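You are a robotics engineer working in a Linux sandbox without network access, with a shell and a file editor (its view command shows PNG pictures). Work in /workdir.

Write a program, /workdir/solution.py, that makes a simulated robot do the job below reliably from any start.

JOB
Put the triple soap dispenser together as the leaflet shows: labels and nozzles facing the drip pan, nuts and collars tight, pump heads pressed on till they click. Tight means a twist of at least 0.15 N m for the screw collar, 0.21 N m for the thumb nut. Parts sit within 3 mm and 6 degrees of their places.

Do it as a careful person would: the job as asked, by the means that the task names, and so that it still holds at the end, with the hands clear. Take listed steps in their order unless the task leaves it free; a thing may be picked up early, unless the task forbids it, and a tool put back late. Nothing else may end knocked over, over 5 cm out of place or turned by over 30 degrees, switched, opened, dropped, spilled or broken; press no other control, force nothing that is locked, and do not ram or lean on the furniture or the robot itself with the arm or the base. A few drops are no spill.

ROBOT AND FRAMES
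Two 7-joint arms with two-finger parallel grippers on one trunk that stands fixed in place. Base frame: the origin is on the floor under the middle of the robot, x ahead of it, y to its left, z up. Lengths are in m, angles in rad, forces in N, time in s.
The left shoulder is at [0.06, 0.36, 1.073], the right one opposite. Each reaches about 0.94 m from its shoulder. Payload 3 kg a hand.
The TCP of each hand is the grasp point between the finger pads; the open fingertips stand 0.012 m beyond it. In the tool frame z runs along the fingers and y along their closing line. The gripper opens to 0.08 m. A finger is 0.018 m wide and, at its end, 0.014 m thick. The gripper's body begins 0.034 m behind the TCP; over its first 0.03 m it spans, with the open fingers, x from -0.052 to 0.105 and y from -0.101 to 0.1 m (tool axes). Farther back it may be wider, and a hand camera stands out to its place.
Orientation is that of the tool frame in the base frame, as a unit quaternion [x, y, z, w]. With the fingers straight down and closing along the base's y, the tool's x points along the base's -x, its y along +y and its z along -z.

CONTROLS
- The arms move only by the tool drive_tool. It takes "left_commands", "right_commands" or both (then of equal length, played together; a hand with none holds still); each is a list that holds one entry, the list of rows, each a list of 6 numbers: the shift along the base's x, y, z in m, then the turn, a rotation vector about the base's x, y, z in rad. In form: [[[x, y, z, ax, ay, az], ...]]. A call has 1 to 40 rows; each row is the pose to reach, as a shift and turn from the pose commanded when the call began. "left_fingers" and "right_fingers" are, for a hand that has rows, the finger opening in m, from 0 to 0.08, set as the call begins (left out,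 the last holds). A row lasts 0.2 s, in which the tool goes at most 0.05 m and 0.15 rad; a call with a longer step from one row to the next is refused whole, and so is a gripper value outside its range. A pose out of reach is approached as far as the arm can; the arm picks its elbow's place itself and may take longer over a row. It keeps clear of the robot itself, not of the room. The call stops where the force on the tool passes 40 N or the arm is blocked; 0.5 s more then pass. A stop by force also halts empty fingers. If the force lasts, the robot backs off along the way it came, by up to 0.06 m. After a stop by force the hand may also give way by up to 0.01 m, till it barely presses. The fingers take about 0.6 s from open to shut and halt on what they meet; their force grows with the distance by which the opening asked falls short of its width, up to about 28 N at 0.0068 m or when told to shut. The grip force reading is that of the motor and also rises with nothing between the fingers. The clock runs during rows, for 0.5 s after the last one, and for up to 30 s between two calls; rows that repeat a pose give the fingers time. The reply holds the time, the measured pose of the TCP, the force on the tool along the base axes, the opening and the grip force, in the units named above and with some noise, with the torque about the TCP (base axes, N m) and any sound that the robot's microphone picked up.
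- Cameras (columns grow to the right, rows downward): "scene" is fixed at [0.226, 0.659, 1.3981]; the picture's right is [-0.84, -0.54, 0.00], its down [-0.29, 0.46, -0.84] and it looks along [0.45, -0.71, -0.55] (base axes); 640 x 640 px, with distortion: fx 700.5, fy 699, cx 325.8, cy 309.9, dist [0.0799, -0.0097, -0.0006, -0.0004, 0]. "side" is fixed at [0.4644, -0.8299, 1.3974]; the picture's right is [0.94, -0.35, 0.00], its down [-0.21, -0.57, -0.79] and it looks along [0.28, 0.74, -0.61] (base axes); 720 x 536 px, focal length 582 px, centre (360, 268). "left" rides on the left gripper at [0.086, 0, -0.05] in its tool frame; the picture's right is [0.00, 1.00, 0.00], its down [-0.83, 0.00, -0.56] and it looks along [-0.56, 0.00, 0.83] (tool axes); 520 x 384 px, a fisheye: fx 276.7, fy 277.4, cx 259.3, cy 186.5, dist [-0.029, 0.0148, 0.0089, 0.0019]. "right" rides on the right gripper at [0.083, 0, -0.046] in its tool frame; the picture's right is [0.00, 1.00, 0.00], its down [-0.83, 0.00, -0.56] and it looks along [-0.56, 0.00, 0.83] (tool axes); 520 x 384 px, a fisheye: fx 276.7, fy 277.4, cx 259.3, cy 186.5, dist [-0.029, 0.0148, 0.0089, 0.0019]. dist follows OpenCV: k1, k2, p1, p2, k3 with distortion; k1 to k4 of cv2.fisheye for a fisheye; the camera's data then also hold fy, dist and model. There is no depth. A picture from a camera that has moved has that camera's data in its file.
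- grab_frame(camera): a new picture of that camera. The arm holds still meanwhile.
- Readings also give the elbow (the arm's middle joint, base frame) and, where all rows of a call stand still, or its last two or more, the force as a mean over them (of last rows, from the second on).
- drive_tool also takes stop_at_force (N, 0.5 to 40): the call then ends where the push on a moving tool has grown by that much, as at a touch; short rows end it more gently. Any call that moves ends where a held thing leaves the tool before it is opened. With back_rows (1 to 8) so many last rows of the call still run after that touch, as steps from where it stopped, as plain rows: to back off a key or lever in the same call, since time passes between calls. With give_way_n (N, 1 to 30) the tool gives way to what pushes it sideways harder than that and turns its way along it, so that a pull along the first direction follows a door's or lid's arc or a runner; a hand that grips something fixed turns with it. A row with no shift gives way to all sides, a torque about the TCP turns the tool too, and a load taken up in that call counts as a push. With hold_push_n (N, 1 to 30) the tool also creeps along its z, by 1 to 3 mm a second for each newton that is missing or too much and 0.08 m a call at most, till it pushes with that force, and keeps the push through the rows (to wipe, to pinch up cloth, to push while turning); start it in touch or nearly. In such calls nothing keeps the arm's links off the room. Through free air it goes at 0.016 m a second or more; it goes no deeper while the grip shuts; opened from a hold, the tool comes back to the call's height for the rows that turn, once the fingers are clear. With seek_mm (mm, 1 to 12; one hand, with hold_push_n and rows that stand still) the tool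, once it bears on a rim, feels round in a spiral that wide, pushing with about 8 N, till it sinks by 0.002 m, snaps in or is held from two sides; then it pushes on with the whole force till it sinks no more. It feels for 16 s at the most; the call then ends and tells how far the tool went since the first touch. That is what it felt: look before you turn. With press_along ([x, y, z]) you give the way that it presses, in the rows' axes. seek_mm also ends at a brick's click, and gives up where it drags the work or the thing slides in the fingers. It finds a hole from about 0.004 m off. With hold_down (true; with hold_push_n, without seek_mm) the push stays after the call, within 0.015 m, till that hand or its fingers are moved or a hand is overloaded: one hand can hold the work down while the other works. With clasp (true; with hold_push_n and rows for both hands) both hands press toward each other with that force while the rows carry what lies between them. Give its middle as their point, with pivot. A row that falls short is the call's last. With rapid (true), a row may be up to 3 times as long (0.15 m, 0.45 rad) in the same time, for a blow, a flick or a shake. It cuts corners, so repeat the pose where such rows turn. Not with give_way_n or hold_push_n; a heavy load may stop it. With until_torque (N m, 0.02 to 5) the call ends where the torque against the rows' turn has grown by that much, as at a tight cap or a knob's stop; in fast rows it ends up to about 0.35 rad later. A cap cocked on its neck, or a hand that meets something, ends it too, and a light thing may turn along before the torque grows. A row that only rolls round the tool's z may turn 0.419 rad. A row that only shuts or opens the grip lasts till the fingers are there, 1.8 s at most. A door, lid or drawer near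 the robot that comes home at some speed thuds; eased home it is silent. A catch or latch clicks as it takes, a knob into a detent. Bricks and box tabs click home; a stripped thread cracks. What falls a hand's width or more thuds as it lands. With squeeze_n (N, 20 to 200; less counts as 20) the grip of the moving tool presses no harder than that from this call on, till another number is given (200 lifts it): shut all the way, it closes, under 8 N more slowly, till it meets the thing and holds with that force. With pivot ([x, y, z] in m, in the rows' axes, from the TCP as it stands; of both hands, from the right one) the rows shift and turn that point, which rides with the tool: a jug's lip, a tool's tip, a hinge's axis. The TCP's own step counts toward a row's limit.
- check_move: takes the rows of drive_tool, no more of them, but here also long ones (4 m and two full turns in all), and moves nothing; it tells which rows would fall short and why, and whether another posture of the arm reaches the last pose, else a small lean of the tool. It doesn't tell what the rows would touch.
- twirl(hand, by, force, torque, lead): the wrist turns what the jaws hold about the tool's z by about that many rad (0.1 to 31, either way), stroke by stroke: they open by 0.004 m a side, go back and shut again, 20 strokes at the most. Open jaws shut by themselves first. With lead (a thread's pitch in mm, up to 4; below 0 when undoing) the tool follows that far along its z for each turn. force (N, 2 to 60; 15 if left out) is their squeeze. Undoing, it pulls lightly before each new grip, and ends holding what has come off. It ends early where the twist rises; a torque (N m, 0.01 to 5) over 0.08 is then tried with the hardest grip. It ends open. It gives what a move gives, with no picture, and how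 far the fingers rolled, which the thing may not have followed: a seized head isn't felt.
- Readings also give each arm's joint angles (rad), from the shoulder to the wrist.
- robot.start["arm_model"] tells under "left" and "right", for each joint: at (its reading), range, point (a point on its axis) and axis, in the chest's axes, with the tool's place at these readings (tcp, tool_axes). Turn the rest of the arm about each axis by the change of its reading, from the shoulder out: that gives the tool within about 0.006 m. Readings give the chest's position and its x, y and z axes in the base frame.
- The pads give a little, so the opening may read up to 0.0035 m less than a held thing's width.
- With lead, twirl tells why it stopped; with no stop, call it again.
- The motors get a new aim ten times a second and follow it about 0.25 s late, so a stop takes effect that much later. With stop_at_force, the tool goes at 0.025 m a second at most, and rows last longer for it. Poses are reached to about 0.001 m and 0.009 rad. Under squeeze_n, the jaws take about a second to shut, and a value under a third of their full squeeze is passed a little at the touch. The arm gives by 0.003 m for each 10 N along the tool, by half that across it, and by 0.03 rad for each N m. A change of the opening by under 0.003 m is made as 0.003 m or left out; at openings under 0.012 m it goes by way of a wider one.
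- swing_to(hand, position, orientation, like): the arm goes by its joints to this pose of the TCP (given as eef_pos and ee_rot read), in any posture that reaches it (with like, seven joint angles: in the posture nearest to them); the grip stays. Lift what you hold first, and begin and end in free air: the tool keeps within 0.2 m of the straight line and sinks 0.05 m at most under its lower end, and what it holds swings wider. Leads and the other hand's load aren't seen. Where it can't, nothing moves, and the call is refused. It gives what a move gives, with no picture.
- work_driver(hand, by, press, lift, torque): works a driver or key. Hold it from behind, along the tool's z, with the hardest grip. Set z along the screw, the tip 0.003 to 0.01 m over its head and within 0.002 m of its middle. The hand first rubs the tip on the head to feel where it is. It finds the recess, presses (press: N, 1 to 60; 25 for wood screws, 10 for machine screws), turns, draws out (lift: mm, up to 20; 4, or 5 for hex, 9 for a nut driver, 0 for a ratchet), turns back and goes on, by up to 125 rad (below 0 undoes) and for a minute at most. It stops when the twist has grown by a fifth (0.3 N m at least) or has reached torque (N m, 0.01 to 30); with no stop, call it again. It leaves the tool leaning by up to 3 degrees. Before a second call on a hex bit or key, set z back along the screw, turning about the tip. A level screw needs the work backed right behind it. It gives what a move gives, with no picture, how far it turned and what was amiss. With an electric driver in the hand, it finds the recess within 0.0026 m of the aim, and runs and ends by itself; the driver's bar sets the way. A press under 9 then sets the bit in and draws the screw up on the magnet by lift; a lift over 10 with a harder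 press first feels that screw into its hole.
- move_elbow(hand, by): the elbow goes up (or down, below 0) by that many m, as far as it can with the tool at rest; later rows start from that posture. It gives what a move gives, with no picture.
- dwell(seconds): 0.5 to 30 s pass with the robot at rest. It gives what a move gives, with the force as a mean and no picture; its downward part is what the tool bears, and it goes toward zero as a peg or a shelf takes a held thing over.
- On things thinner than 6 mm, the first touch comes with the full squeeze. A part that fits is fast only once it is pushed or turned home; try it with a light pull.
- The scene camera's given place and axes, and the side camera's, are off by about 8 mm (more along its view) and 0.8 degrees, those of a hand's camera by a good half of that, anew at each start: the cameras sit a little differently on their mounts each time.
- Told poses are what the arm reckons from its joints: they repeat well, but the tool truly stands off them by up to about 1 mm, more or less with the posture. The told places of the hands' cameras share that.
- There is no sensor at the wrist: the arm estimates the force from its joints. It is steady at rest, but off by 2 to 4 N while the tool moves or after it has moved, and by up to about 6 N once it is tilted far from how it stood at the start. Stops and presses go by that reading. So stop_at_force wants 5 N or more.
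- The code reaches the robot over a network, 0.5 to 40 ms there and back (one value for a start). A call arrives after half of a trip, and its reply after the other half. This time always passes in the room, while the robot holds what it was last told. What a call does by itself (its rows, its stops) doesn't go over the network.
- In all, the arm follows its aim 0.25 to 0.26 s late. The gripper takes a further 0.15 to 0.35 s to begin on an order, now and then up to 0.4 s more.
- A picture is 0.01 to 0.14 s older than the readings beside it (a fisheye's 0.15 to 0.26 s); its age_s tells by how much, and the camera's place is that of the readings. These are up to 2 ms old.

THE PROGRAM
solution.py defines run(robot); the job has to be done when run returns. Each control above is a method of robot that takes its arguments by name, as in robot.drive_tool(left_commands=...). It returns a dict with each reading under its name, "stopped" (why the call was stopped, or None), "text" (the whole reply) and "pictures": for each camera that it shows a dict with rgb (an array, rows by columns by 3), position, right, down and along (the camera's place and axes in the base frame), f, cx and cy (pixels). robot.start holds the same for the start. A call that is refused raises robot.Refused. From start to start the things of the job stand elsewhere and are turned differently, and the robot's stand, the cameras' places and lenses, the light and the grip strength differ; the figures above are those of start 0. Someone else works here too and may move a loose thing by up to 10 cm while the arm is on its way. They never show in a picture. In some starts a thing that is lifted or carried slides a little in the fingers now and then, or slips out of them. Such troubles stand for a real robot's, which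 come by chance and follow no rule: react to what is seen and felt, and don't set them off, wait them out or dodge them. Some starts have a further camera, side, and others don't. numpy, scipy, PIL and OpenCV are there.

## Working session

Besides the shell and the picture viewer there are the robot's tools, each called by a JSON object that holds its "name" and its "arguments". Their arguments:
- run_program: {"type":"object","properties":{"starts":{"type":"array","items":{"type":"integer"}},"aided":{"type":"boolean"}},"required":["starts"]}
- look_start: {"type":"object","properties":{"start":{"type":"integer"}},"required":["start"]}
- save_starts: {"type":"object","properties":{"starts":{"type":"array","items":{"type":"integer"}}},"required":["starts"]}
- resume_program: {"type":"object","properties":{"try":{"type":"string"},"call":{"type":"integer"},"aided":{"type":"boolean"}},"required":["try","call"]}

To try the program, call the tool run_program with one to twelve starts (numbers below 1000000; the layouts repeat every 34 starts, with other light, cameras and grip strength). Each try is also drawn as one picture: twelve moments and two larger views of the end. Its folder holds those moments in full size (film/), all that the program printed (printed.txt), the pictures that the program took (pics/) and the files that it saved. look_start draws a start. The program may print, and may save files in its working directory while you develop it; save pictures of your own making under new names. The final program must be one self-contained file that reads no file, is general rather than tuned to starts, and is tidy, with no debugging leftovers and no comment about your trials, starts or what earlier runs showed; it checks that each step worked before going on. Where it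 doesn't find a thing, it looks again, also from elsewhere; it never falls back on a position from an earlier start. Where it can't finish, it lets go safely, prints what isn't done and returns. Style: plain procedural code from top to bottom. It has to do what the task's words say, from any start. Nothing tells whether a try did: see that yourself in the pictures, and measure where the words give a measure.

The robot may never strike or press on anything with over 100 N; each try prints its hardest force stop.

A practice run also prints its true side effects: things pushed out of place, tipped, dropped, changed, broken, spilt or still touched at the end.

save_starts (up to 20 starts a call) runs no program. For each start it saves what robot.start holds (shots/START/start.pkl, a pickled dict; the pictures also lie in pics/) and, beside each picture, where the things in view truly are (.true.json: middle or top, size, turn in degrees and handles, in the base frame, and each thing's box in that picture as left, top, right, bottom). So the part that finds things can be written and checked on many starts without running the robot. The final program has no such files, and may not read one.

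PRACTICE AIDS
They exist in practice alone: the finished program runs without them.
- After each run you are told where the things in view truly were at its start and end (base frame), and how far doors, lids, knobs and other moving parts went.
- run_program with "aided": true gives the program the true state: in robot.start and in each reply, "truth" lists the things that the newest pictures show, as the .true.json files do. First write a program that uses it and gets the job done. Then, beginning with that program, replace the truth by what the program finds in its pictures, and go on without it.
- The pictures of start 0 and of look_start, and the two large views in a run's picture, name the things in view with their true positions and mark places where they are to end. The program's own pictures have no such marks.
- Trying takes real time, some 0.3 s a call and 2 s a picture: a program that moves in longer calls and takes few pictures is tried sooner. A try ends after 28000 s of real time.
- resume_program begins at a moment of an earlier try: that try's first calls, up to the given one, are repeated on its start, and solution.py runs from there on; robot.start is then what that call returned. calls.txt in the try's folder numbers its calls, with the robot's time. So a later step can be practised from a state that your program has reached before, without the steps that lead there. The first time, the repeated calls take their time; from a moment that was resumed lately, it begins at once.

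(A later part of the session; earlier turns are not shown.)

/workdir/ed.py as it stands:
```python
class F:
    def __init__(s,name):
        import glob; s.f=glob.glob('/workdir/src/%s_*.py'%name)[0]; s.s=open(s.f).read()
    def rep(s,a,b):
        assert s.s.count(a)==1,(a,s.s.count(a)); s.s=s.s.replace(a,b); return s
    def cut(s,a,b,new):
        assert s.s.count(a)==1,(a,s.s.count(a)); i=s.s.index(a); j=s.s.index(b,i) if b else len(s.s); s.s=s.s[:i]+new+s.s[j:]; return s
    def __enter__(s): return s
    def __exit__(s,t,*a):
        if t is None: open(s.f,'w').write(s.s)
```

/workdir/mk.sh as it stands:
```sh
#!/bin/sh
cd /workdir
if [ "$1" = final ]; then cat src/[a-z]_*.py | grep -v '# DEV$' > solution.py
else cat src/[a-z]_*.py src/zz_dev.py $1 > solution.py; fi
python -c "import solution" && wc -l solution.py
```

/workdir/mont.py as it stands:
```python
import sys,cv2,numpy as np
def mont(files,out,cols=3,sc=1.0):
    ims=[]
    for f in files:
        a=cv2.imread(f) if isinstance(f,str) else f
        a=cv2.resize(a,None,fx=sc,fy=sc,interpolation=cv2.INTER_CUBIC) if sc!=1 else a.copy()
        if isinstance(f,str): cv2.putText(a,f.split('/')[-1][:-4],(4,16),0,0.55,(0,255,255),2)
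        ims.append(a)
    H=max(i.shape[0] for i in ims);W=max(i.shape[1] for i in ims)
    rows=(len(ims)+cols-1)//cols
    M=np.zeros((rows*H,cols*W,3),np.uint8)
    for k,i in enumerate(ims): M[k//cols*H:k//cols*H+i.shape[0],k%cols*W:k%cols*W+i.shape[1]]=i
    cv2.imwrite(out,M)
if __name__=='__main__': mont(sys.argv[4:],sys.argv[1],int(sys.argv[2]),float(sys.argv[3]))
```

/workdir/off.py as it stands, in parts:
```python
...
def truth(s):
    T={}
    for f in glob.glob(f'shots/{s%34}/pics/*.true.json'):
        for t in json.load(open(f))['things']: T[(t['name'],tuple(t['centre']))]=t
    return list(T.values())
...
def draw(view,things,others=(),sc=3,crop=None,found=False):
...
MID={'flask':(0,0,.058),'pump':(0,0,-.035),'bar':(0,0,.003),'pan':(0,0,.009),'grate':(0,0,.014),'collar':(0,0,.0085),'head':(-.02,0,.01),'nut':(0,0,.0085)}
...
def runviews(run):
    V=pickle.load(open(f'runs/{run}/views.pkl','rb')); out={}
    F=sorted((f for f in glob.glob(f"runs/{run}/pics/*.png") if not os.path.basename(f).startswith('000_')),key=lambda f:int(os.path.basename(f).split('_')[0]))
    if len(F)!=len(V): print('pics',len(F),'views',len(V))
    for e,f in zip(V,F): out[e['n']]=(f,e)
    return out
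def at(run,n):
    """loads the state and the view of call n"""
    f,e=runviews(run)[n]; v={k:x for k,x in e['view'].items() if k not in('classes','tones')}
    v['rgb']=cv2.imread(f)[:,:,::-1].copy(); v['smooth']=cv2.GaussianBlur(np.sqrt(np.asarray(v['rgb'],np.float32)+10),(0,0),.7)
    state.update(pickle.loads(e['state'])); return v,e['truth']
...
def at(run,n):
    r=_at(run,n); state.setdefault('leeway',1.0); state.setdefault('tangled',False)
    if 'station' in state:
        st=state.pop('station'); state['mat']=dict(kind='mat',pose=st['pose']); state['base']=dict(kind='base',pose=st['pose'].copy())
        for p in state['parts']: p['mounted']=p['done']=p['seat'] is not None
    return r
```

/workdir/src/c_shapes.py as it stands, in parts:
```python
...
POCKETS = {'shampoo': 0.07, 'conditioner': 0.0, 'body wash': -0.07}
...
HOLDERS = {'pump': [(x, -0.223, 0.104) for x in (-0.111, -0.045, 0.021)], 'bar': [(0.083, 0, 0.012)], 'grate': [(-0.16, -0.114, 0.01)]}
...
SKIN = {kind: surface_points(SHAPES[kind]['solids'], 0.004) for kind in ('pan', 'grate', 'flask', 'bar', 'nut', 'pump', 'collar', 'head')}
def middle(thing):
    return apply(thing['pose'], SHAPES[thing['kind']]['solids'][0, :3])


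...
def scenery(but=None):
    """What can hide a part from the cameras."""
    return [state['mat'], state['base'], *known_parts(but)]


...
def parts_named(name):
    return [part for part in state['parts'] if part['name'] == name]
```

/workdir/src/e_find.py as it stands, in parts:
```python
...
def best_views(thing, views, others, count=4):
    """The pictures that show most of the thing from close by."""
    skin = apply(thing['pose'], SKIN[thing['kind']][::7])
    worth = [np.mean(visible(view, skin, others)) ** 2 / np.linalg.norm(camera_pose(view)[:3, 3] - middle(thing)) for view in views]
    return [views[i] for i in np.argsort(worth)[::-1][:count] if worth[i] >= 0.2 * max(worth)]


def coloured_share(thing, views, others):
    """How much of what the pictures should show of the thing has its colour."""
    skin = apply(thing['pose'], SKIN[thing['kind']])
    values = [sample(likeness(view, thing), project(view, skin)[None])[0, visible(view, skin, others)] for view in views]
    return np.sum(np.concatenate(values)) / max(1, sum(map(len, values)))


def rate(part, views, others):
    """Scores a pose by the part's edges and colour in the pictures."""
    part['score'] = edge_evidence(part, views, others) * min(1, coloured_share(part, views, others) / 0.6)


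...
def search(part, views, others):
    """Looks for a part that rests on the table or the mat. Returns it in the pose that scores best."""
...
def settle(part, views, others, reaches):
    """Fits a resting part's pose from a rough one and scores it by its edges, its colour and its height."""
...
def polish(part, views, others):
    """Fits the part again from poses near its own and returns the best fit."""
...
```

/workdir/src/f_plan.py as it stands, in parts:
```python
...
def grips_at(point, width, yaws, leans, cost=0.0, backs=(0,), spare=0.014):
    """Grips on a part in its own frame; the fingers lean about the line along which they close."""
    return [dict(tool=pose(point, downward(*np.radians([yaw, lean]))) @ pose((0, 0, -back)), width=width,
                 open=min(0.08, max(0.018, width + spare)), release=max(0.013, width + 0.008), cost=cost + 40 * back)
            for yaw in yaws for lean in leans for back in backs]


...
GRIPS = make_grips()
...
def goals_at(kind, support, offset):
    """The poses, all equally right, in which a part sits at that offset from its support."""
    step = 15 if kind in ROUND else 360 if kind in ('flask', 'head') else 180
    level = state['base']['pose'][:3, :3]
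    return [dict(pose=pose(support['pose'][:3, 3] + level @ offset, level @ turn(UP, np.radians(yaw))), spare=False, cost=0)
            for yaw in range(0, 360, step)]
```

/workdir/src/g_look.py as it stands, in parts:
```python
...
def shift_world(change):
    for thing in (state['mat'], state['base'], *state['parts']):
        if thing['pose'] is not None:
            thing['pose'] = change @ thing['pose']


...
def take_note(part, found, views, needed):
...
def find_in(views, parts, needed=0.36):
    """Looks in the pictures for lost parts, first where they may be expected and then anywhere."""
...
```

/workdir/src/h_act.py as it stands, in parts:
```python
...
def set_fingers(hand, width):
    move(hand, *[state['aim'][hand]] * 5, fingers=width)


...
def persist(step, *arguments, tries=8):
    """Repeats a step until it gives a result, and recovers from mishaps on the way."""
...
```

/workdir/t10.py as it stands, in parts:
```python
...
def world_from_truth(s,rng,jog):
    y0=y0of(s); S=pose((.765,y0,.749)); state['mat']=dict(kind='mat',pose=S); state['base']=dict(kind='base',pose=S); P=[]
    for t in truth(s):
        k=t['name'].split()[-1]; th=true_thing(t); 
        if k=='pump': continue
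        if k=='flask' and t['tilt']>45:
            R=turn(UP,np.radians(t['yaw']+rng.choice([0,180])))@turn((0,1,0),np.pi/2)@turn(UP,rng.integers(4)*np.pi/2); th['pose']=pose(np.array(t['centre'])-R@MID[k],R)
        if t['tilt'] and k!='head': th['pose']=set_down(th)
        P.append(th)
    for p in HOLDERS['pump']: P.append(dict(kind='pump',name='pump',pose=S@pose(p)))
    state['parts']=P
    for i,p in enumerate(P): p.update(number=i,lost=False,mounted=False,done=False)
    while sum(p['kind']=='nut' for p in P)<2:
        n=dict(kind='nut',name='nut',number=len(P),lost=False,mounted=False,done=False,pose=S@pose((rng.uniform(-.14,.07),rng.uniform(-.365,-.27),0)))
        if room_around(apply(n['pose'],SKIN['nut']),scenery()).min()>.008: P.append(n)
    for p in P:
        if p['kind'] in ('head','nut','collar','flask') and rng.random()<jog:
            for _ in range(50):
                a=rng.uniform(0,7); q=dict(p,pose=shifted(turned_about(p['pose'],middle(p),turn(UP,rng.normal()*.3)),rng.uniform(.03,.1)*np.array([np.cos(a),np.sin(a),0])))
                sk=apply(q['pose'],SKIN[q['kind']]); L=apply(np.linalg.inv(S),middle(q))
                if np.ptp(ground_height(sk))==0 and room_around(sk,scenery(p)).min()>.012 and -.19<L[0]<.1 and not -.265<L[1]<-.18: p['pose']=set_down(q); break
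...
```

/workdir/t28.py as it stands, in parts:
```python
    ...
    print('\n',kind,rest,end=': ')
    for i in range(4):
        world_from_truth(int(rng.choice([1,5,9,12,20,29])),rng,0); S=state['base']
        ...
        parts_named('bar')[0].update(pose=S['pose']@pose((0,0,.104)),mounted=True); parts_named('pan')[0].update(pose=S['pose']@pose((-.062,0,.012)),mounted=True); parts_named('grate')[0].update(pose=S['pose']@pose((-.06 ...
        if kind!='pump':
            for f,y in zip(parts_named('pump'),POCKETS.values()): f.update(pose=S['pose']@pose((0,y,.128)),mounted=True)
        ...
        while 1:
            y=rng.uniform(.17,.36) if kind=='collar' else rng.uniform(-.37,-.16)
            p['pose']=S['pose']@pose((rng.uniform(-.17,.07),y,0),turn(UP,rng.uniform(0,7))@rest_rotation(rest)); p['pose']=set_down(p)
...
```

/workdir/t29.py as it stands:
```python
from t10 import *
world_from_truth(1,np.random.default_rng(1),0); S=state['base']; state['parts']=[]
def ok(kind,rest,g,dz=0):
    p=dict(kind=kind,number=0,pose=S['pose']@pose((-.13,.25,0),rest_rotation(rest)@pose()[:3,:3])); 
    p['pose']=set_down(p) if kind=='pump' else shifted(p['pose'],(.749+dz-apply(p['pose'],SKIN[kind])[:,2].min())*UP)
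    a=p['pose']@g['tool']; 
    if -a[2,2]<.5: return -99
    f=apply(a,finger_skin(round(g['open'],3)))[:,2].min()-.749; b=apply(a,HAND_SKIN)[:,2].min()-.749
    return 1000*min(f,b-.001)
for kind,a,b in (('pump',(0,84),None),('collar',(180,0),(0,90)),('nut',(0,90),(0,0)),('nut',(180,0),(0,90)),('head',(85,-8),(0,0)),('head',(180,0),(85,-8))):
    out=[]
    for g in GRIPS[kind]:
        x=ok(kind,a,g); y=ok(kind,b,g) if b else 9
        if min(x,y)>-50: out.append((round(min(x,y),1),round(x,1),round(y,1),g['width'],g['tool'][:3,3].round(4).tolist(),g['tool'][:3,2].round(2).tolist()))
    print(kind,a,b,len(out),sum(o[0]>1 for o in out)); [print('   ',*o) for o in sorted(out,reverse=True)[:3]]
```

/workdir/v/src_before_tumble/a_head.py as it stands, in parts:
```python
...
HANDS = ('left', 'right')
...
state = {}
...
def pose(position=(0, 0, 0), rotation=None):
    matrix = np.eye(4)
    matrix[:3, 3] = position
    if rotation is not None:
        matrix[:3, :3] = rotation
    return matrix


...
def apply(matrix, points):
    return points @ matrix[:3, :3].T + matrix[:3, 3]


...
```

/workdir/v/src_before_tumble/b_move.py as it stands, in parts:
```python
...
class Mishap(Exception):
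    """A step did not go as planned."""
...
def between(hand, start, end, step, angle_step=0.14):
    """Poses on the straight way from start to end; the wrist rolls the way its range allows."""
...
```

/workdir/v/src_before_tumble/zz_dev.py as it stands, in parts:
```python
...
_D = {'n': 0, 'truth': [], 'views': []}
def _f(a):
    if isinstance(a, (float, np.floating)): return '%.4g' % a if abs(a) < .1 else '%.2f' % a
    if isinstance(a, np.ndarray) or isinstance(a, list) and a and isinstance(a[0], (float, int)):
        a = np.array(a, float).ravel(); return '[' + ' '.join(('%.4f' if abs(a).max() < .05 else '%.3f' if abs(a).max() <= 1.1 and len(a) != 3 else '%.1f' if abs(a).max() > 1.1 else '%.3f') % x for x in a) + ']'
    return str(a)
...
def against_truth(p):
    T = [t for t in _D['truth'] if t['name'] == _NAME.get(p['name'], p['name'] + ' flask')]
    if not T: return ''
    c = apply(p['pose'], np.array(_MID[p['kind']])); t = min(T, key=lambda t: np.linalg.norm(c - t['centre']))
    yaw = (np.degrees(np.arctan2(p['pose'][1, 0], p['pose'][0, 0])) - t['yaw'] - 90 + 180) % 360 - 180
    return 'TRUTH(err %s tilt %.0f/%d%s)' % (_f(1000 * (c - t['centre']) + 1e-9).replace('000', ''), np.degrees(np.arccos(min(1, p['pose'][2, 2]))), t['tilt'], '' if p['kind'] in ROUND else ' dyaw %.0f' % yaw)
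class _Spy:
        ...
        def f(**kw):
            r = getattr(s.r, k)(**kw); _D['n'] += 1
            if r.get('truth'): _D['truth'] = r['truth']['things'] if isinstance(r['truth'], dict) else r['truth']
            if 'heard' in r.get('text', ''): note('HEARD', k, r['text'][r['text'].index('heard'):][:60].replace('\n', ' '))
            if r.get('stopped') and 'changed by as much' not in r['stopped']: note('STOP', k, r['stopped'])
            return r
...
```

```bash
cd /workdir && python - <<'E'
from ed import F
with F('f') as f:
    f.rep("*itertools.product((-0.15, -0.08), (-0.46, 0.46))]","*itertools.product((-0.15, -0.08), (-0.46, 0.46)), *itertools.product([-0.182], (-0.3, 0.06, 0.13, 0.2, 0.3))]")
    f.rep("'pump': grips_at((0, 0, 0.0165), 0.0135, around, both + steep, backs=(0, 0.004))","'pump': grips_at((0, 0, 0.0165), 0.0135, around, both + steep, backs=(0, 0.004, 0.007))")
E
cat >> t29.py <<'E'
print(sorted((round(ok('pump',(0,84),g),1),g['tool'][:3,3].round(4).tolist(),g['tool'][:3,2].round(2).tolist()) for g in GRIPS['pump'] if g['width']<.014)[-6:])
E
python t29.py | tail -1; sed -i "s/else rng.uniform(-.37,-.16)/else rng.uniform(-.37,-.29)/; s/for i in range(4)/for i in range(3)/; s/if kind!='pump':/if kind not in('pump','nut'):/" t28.py;  sed -i "s/p.update(number=i,lost=False/p.update(number=i,fallen=False,haunts=[],lost=False/" t10.py;  export OMP_NUM_THREADS=1; (timeout 560 python t28.py 1 pump collar nut > v/a.txt 2>&1 & timeout 560 python t28.py 2 head > v/b.txt 2>&1; wait); cat v/a.txt v/b.txt | sed -E 's/CLEAR r[0-9>]*s:[0-9.]*/C/g'
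```

```text
[(np.float64(3.7), [-0.0034, 0.0, 0.0187], [0.84, 0.0, -0.54]), (np.float64(3.7), [-0.0034, 0.0, 0.0187], [0.84, -0.0, -0.54]), (np.float64(4.8), [-0.004, 0.0, 0.0222], [0.57, 0.0, -0.82]), (np.float64(5.3), [-0.0049, 0.0, 0.0214], [0.71, 0.0, -0.71]), (np.float64(6.4), [-0.0059, 0.0, 0.0203], [0.84, 0.0, -0.54]), (np.float64(6.4), [-0.0059, 0.0, 0.0203], [0.84, -0.0, -0.54])]
{'flask': 568, 'pump': 576, 'collar': 1544, 'nut': 1560, 'head': 2832, 'grate': 14, 'pan': 60, 'bar': 108}

 pump (0, 84, 360): pump r10>10s:3.5 l45>35:1.7 (5s)| pump C C C CLEAR FAIL!!! [ 0.045 -0.331] -174 | pump r27>57:2.1 | 
 collar (0, 90, 360): coll l45>45:2.1 (3s)| coll l33>57:2.2 | coll l36>57:2.5 | 
 collar (180, 0, 1): coll l0>0s:4.8 l0>0s:4.8 r0>0s:4.8 r45>45s:5.0 l33>57:2.1 (75s)| coll l0>0s:4.8 r0>0s:4.8 r0>0s:4.9 r0>0s:4.8 r0>0s:4.9 r0>0s:4.8 FAIL!!! [-0.15  0.01] 145 | coll l0>0s:4.9 l0>0s:4.9 l0>0s:4.8 r0>0s:4.8 l0>0s:4.9 r0>0s:4.8 FAIL!!! [-0.15  0.01] -71 | 
 nut (0, 90, 360): nut r45>45s:5.2 l33>57:2.0 (17s)| nut r33>57:2.2 | nut r0>0s:3.5 r33>57:2.0 (19s)| 
 nut (180, 0, 1): nut r0>0s:4.9 l0>0s:4.9 l0>0s:4.9 l0>0s:4.9 l0>0s:4.9 l0>0s:4.9 FAIL!!! [0.   0.22] 69 | nut r0>0s:4.9 l0>0s:4.9 l0>0s:4.9 l0>0s:5.0 l0>0s:4.9 l0>0s:5.0 FAIL!!! [0.   0.22] 66 | {'flask': 568, 'pump': 576, 'collar': 1544, 'nut': 1560, 'head': 2832, 'grate': 14, 'pan': 60, 'bar': 108}

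 head (85, -8, 360): head r7>7s:4.3 l38>45:2.7 (44s)| head r7>7s:4.2 l38>45:2.5 (31s)| head r7>7s:4.7 l38>45:2.7 (45s)| 
 head (-85, -8, 360): head l40>45s:3.3 r0>0:0.2 (22s)| head C C r7>7s:4.4 r38>45:2.5 (38s)| head C C CLEAR FAIL!!! [ 0.001 -0.293] -64 | 
 head (180, 0, 360): head r0>0s:5.4 l0>0s:5.4 r0>0s:5.4 l0>0s:5.4 r0>0s:5.4 l0>0s:5.4 FAIL!!! [-0.15  0.01] 28 | head C C CLEAR FAIL!!! [-0.065 -0.322] 92 | head r0>0s:5.4 l0>0s:5.4 l0>0s:5.4 l0>0s:5.4 l0>0s:5.4 r0>0s:5.4 FAIL!!! [-0.15  0.01] 39 | 
```

```bash
cd /workdir && python - <<'E'
from ed import F
with F('f') as f:
    f.rep("goals, known, 4)\n        plan['cost'] += (onward['cost'] if onward else 4)","goals, known, 5.5)\n        plan['cost'] += (onward['cost'] if onward else 7)")
    f.rep("if direct else 8)","if direct else 11)")
E
python - <<'E'
s=open('/workdir/off.py').read()
s=s.replace("state.setdefault('leeway',1.0);","state.setdefault('leeway',1.0); [(p.setdefault('haunts',[]),p.setdefault('fallen',False)) for p in state['parts']];")
open('/workdir/off.py','w').write(s)
E
cat > t30.py <<'E'
from off import *
import off
for run in sys.argv[1:]:
    R=runviews(run); N=sorted(R); s=int(run.split('start')[1]); T=truth(s); out=[]
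    for hand in HANDS:
        ns=[n for n in N if R[n][1]['view']['hand']==hand][:7]; V=[at(run,n)[0] for n in ns]; at(run,[n for n in N if n>ns[-1]][0])
        # the next look comes after the touch for the right hand: take the mount and the world as they are then
        P=[p for p in state['parts'] if p['side']==hand and p['kind']!='pump']
        for p in P: p.update(lost=True,pose=state['mat']['pose']@pose(HOLDERS[p['name']][0]) if p['name'] in HOLDERS else None)
        if hand=='right': shift_world(pose(state['bias']['right']-state['bias'][state['hand']]))
        sc={}
        off.note=lambda *a: sc.__setitem__(len(sc),a)
        find_in(V,P); last={}
        for p in P:
            e=min([np.linalg.norm(apply(p['pose'],np.array(MID[p['kind']]))[:2]-t['centre'][:2]) for t in T if p['kind'] in t['name']]) if not p['lost'] else 9
            if p['lost'] or e>.004 and not (p['kind']=='nut' and e>.03): out.append(f"!!{p['name']}:{'lost' if p['lost'] else round(1000*e)}")
        out.append(' '.join(f"{a[1][:3]}{a[2]:.2f}"for a in sc.values() if a[2]<.5))
    print(run,*out,flush=True)
E
export OMP_NUM_THREADS=1; (timeout 570 python t30.py $(ls runs | grep -E '^026') > v/a.txt 2>&1 & timeout 570 python t30.py $(ls runs | grep -E '^02[37]_' | grep -v -E 'start[78]$') > v/b.txt 2>&1; wait); cat v/a.txt v/b.txt
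```

```text
026_start10 sha0.48 con0.47 bod0.39 pan0.49 gra0.49 hea0.46 hea0.46 hea0.40
026_start11 !!shampoo:lost sha0.14 con0.44 bod0.37 pan0.46 gra0.47 hea0.47 hea0.47 hea0.40
026_start13 !!shampoo:lost sha0.17 con0.47 pan0.45 gra0.47 hea0.48 hea0.45 hea0.41
026_start14 con0.48 bod0.44 pan0.46 gra0.47 hea0.49 hea0.46 hea0.41
026_start15 con0.45 pan0.44 gra0.48 hea0.48 hea0.40 hea0.39
026_start16 sha0.45 con0.46 bod0.37 pan0.46 gra0.46 hea0.49 hea0.47 hea0.42
026_start17 sha0.43 con0.45 bod0.42 pan0.45 gra0.49 hea0.49 hea0.45 hea0.40
026_start26 sha0.41 con0.44 bod0.38 pan0.47 gra0.46 hea0.46 hea0.44 hea0.37
026_start30 sha0.39 con0.48 bod0.38 pan0.47 gra0.46 hea0.47 hea0.49 hea0.46
026_start33 sha0.49 con0.46 bod0.39 pan0.47 gra0.49 hea0.47 hea0.45 hea0.41
026_start7 !!shampoo:lost !!body wash:lost sha0.18 bod0.35 pan0.46 gra0.43 gra0.43 hea0.44 hea0.43 hea0.43 nut0.50
026_start8 !!body wash:lost sha0.47 bod0.35 pan0.48 col0.45 gra0.49 hea0.49 hea0.49 hea0.47
023_start2 bod0.40 pan0.41 gra0.47 hea0.47 hea0.45 hea0.45
023_start3 con0.39 pan0.45 gra0.46 hea0.48 hea0.44 hea0.42
023_start4 con0.45 bod0.44 pan0.47 gra0.48 hea0.48 hea0.45 hea0.45
023_start5 sha0.47 con0.47 bod0.37 pan0.47 hea0.46 hea0.45 hea0.42
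023_start6 con0.45 bod0.40 pan0.44 gra0.50 hea0.48 hea0.44 hea0.44
023_start9 sha0.37 con0.47 bod0.40 pan0.46 gra0.49 hea0.48 hea0.44 hea0.41
027_start1 sha0.46 con0.45 bod0.37 pan0.47 gra0.46 hea0.48 hea0.47 hea0.41
027_start12 !!body wash:lost sha0.49 con0.45 bod0.34 pan0.46 gra0.47 hea0.49 hea0.47 hea0.39
027_start18 con0.49 pan0.48 col0.49 gra0.47 hea0.48 hea0.45 hea0.40
027_start20 !!body wash:lost sha0.45 con0.45 bod0.36 pan0.46 hea0.48 hea0.42 hea0.42
027_start22 con0.45 bod0.36 pan0.48 gra0.49 hea0.48 hea0.45 hea0.41
027_start24 sha0.47 con0.45 bod0.48 pan0.47 gra0.46 hea0.47 hea0.43 hea0.41
027_start29 con0.46 bod0.41 pan0.48 gra0.48 hea0.46 hea0.46 hea0.45
027_start31 !!body wash:lost sha0.37 con0.45 bod0.35 pan0.46 col0.50 hea0.45 hea0.43
```

```bash
cd /workdir; for s in 7 11 13; do grep "found shampoo" runs/026_start$s/log.txt | head -3 | cut -c1-120; done; cat > t31.py <<'E'
from off import *
ims=[]
for run in ('026_start11','026_start13','026_start7'):
    R=runviews(run); N=sorted(R); ns=N[:7]; V=[at(run,n)[0] for n in ns]; at(run,N[7]); p=parts_named('shampoo')[0]; good=dict(p); p['lost']=True
    ch=best_views(good,V,scenery()); rate(good,ch,scenery()); f=search(p,V,scenery()); print(run,good['score'],coloured_share(good,ch,scenery()),f['score'],middle(f)-middle(good),f['pose'][2,2],good['pose'][2,2])
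    ims+= [draw(ch[0],[good],sc=2,crop=210),draw(ch[0],[f],sc=2,crop=210)]
cv2.imwrite('v/o.png',np.hstack(ims))
E
python t31.py
```

```text
23 t30 found shampoo 0.46 TRUTH(err [1.9 0.1 1.4] tilt 0/0 dyaw 0)
23 t31 found shampoo 0.60 TRUTH(err [0.1 -0.7 -5.3] tilt 9/10 dyaw 179)
23 t29 found shampoo 0.47 TRUTH(err [0.7 0.4 -2.4] tilt 0/0 dyaw 1)
026_start11 0.40870394614964245 0.9381743 0.4159740861991412 [-0.0002  0.      0.0006] 0.9868800985292662 0.9864960607529802
026_start13 0.503887154820841 0.6849534 0.5037740396634983 [-0. -0. -0.] 0.9999999999275628 0.9999999996359783
026_start7 0.4862236776158386 0.7043249 0.1961191011344121 [-0.0057  0.0027  0.0007] 0.9964397517947066 0.99999999743308
```

```bash
cd /workdir && python - <<'E'
from ed import F
with F('e') as f:
    f.rep("""        settle(trial, views, others, (5, 4, 3))
        if trial['score'] > part['score'] + 0.02:""","""        settle(trial, views, others, None if attempt % 3 == 1 else (5, 4, 3))
        if trial['score'] > part['score'] + 0.015:""")
    f.rep("(0.55 if attempt < 6 else 0.45)","(0.5 if attempt < 6 else 0.38)")
with F('g') as f:
    f.rep("def find_in(views, parts, needed=0.36):","def find_in(views, parts):")
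    f.rep("take_note(part, found, views, needed)\n            if part['lost'] and found['score'] > 0.25:","take_note(part, found, views, 0.31)\n            if part['lost'] and found['score'] > 0.13:")
    f.rep("key=score_of), views, 0.45)","key=score_of), views, 0.42)")
    f.rep("point) < 0.12], 0.34)","point) < 0.12])")
E
cat > t31.py <<'E'
from off import *
for run in ('026_start11','026_start13','026_start7'):
    R=runviews(run); N=sorted(R); ns=N[:7]; V=[at(run,n)[0] for n in ns]; at(run,N[7])
    for name in POCKETS: parts_named(name)[0]['lost']=True
    for p in parts_named('collar')+parts_named('pan'): p['lost']=True
    p=parts_named('shampoo')[0]; good=dict(p); t0=time.time()
    print(run,[(round(float(f['score']),2),int(1000*np.linalg.norm(middle(f)-middle(good)))) for f in (search(p,V,scenery()) for _ in range(8))],time.time()-t0)
E
python t31.py
```

```text
026_start11 [(0.42, 0), (0.16, 25), (0.42, 0), (0.42, 0), (0.14, 27), (0.41, 0), (0.15, 28), (0.42, 0)] 35.253379821777344
026_start13 [(0.5, 0), (0.5, 0), (0.5, 0), (0.5, 0), (0.5, 0), (0.5, 0), (0.5, 0), (0.5, 0)] 16.890223264694214
026_start7 [(0.15, 226), (0.21, 227), (0.49, 0), (0.23, 224), (0.21, 228), (0.18, 224), (0.16, 227), (0.49, 0)] 48.11378502845764
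```

```bash
cd /workdir && cat > t32.py <<'E'
from off import *
import off
_s=settle
ims=[]
for run in ('026_start11','026_start7'):
    R=runviews(run); N=sorted(R); ns=N[:7]; V=[at(run,n)[0] for n in ns]; at(run,N[7])
    for name in POCKETS: parts_named(name)[0]['lost']=True
    for p in parts_named('collar')+parts_named('pan'): p['lost']=True
    p=parts_named('shampoo')[0]; good=dict(p)
    def spy(t,views,others,reaches):
        a=middle(t)-middle(good); ya=np.degrees(np.arctan2(*(good['pose'].T@t['pose'])[1::-1,0]))%90; _s(t,views,others,reaches); print('  ',(1000*a).round(),round(ya),round(t['pose'][2,2],2),'->',(1000*(middle(t)-middle(good))).round(),'%.2f col %.2f'%(t['score'],coloured_share(t,views,others)))
    off.settle=spy; off.polish=lambda t,v,o:t
    for _ in range(2): print(run); f=search(p,V,scenery())
    ims+=[draw(v,[good],sc=2,crop=210) for v in best_views(good,V,scenery())[:3]]
cv2.imwrite('v/o.png',np.hstack(ims))
E
python t32.py
```

```text
026_start11
   [ 1.  3. -4.] 12 0.99 -> [-0. -0. -4.] 0.23 col 0.94
   [ 14.  28. -26.] 41 -0.0 -> [ 17.  29. -24.] 0.05 col 0.72
   [ 12.  17. -21.] 78 -0.06 -> [ 13.  14. -21.] 0.08 col 0.70
026_start11
   [ 1.  2. -4.] 12 0.99 -> [-0. -1. -4.] 0.22 col 0.94
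   [ 15.  19. -21.] 89 0.08 -> [ 16.  20. -21.] 0.04 col 0.74
   [ 11.  19. -21.] 52 -0.12 -> [ 13.  17. -24.] 0.07 col 0.70
026_start7
   [-1.  1.  1.] 43 1.0 -> [-5.  2.  1.] 0.11 col 0.71
   [-194. -110.  -22.] 64 -0.03 -> [-196. -111.  -21.] 0.15 col 0.61
   [-194. -113.  -22.] 64 0.12 -> [-196. -116.  -22.] 0.09 col 0.63
   [-195.  -56.  -22.] 64 0.1 -> [-196.  -56.  -22.] 0.12 col 0.63
026_start7
   [2. 3. 1.] 28 1.0 -> [1. 3. 1.] 0.20 col 0.73
   [-194. -109.  -22.] 64 -0.0 -> [-197. -111.  -16.] 0.15 col 0.58
   [-195. -114.  -22.] 64 0.02 -> [-196. -113.  -21.] 0.15 col 0.63
   [-193.  -57.  -22.] 64 0.1 -> [-196.  -56.  -22.] 0.13 col 0.63
```

```bash
cd /workdir && python - <<'E'
from ed import F
with F('e') as f:
    f.rep("""    trials.sort(key=score_of, reverse=True)
    return max((polish(trial, views, others) for trial in trials[:3 if part['fallen'] else 1]), key=score_of)""",
"""    polished = []
    for trial in sorted(trials, key=score_of, reverse=True)[:4]:
        polished.append(polish(trial, views, others))
        if polished[-1]['score'] > (0.52 if part['fallen'] else 0.33):
            break
    return max(polished, key=score_of)""")
    f.rep("""    settle(part, views, others, (3,))
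""","""    settle(part, views, others, (3,))
    radius = np.max(np.linalg.norm((apply(part['pose'], SKIN[part['kind']]) - middle(part))[:, :2], axis=1))
""")
    f.rep("(0.003, 0.003, 0.002, 0.12, 0.12, 0.15)\n        trial","(0.003, 0.003, 0.002, 0.12, 0.12, 0.013 / radius)\n        trial")
E
python t31.py; export OMP_NUM_THREADS=1; (timeout 470 python t30.py $(ls runs | grep -E '^026') > v/a.txt 2>&1 & timeout 470 python t30.py $(ls runs | grep -E '^02[37]_' | grep -v -E 'start[78]$') > v/b.txt 2>&1; wait); cat v/a.txt v/b.txt | wc -l;  cat v/a.txt v/b.txt | grep -E '!!|0\.[0-2]|0\.3[0-3]'
```

```text
026_start11 [(0.42, 0), (0.42, 0), (0.41, 0), (0.42, 0), (0.42, 0), (0.42, 0), (0.42, 0), (0.42, 0)] 51.41659116744995
026_start13 [(0.5, 0), (0.5, 0), (0.5, 0), (0.5, 0), (0.5, 0), (0.5, 0), (0.5, 0), (0.5, 0)] 17.010790824890137
026_start7 [(0.49, 0), (0.49, 0), (0.49, 0), (0.49, 0), (0.49, 0), (0.49, 0), (0.49, 0), (0.49, 0)] 41.089765310287476
26
```

```bash
cd /workdir && cat > stress.py <<'E'
_S = {'left': None, 'seen': set(), 'rng': None, 'p': .65}
_move, _take_hold, _locate, _note = move, take_hold, locate, note
def note(*a):
    _D['last'] = a[1] if a[0] == 'MISHAP' else None
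    _note(*a)
def take_hold(hand, part, grip):
    r = _take_hold(hand, part, grip)
    if _S['rng'] is None: _S['rng'] = np.random.default_rng(int(1e4 * state['robot'].start['left_eef_pos'][0]))
    _S['left'] = _S['rng'].uniform(.9, 4.0) if part['number'] not in _S['seen'] and _S['rng'].random() < _S['p'] else None
    _S['seen'].add(part['number']); _S['t'] = _S['left']
    return r
def move(hand, *targets, step=0.045, angle_step=0.14, **options):
    plan = state['carrying']
    if not plan or _S['left'] is None or options: 
        if plan: _S['left'] = None
        return _move(hand, *targets, step=step, angle_step=angle_step, **options)
    poses = []
    for a, b in zip((state['aim'][hand], *targets), targets): poses += between(hand, a, b, step, angle_step)
    if _S['left'] > .2 * len(poses) + .3:
        _S['left'] -= .2 * len(poses) + .5
        return _move(hand, *targets, step=step, angle_step=angle_step)
    k = int(np.clip(_S['left'] / .2 - 2, 0, len(poses) - 1)); _S['left'] = None
    if k: _move(hand, poses[k - 1], step=step, angle_step=angle_step)
    _move(hand, poses[min(k + 3, len(poses) - 1)], step=step, angle_step=angle_step, fingers=min(.08, max(.012, plan['grip']['width'] + .005)))
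    set_fingers(hand, min(.08, max(.012, plan['grip']['width'] + .005)))
    plan['part']['_drop'] = (_D['n'], _S['t'])
    return 'the held thing left the tool'
def locate(part):
    d = part.pop('_drop', None); at = part['pose']; _locate(part)
    if d:
        inv = np.linalg.inv(state['mat']['pose'])
        note('DROP', part['name'], d[0], '%.1f' % d[1], 'from', apply(inv, middle(dict(part, pose=at))), 'LOST' if part['lost'] else 'at %s z%.2f' % (_f(apply(inv, middle(part))), part['pose'][2, 2]), against_truth(part))
def install(name, support, offset):
    if not support.get('fake'):
        try:
            misses = 0
            for _ in range(5):
                try: return persist(fill_seat, name, support, offset, tries=2)
                except Mishap as m:
                    misses += 'nowhere' in str(m) or 'no way' in str(m)
                    if misses > 1 or 'nowhere' in str(m): raise
            raise Mishap('tries')
        except Mishap as m: note('FAIL', name, str(m)); print('FAIL', name, str(m)[:30])
    P = sorted([p for p in parts_named(name) if not p['done']], key=lambda p: not p['fallen'])
    P[0].update(done=True, missing=True)
    return dict(pose=goals_at(P[0]['kind'], support, offset)[0]['pose'], fake=True)
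E
./mk.sh stress.py
```

```text
1883 solution.py
```

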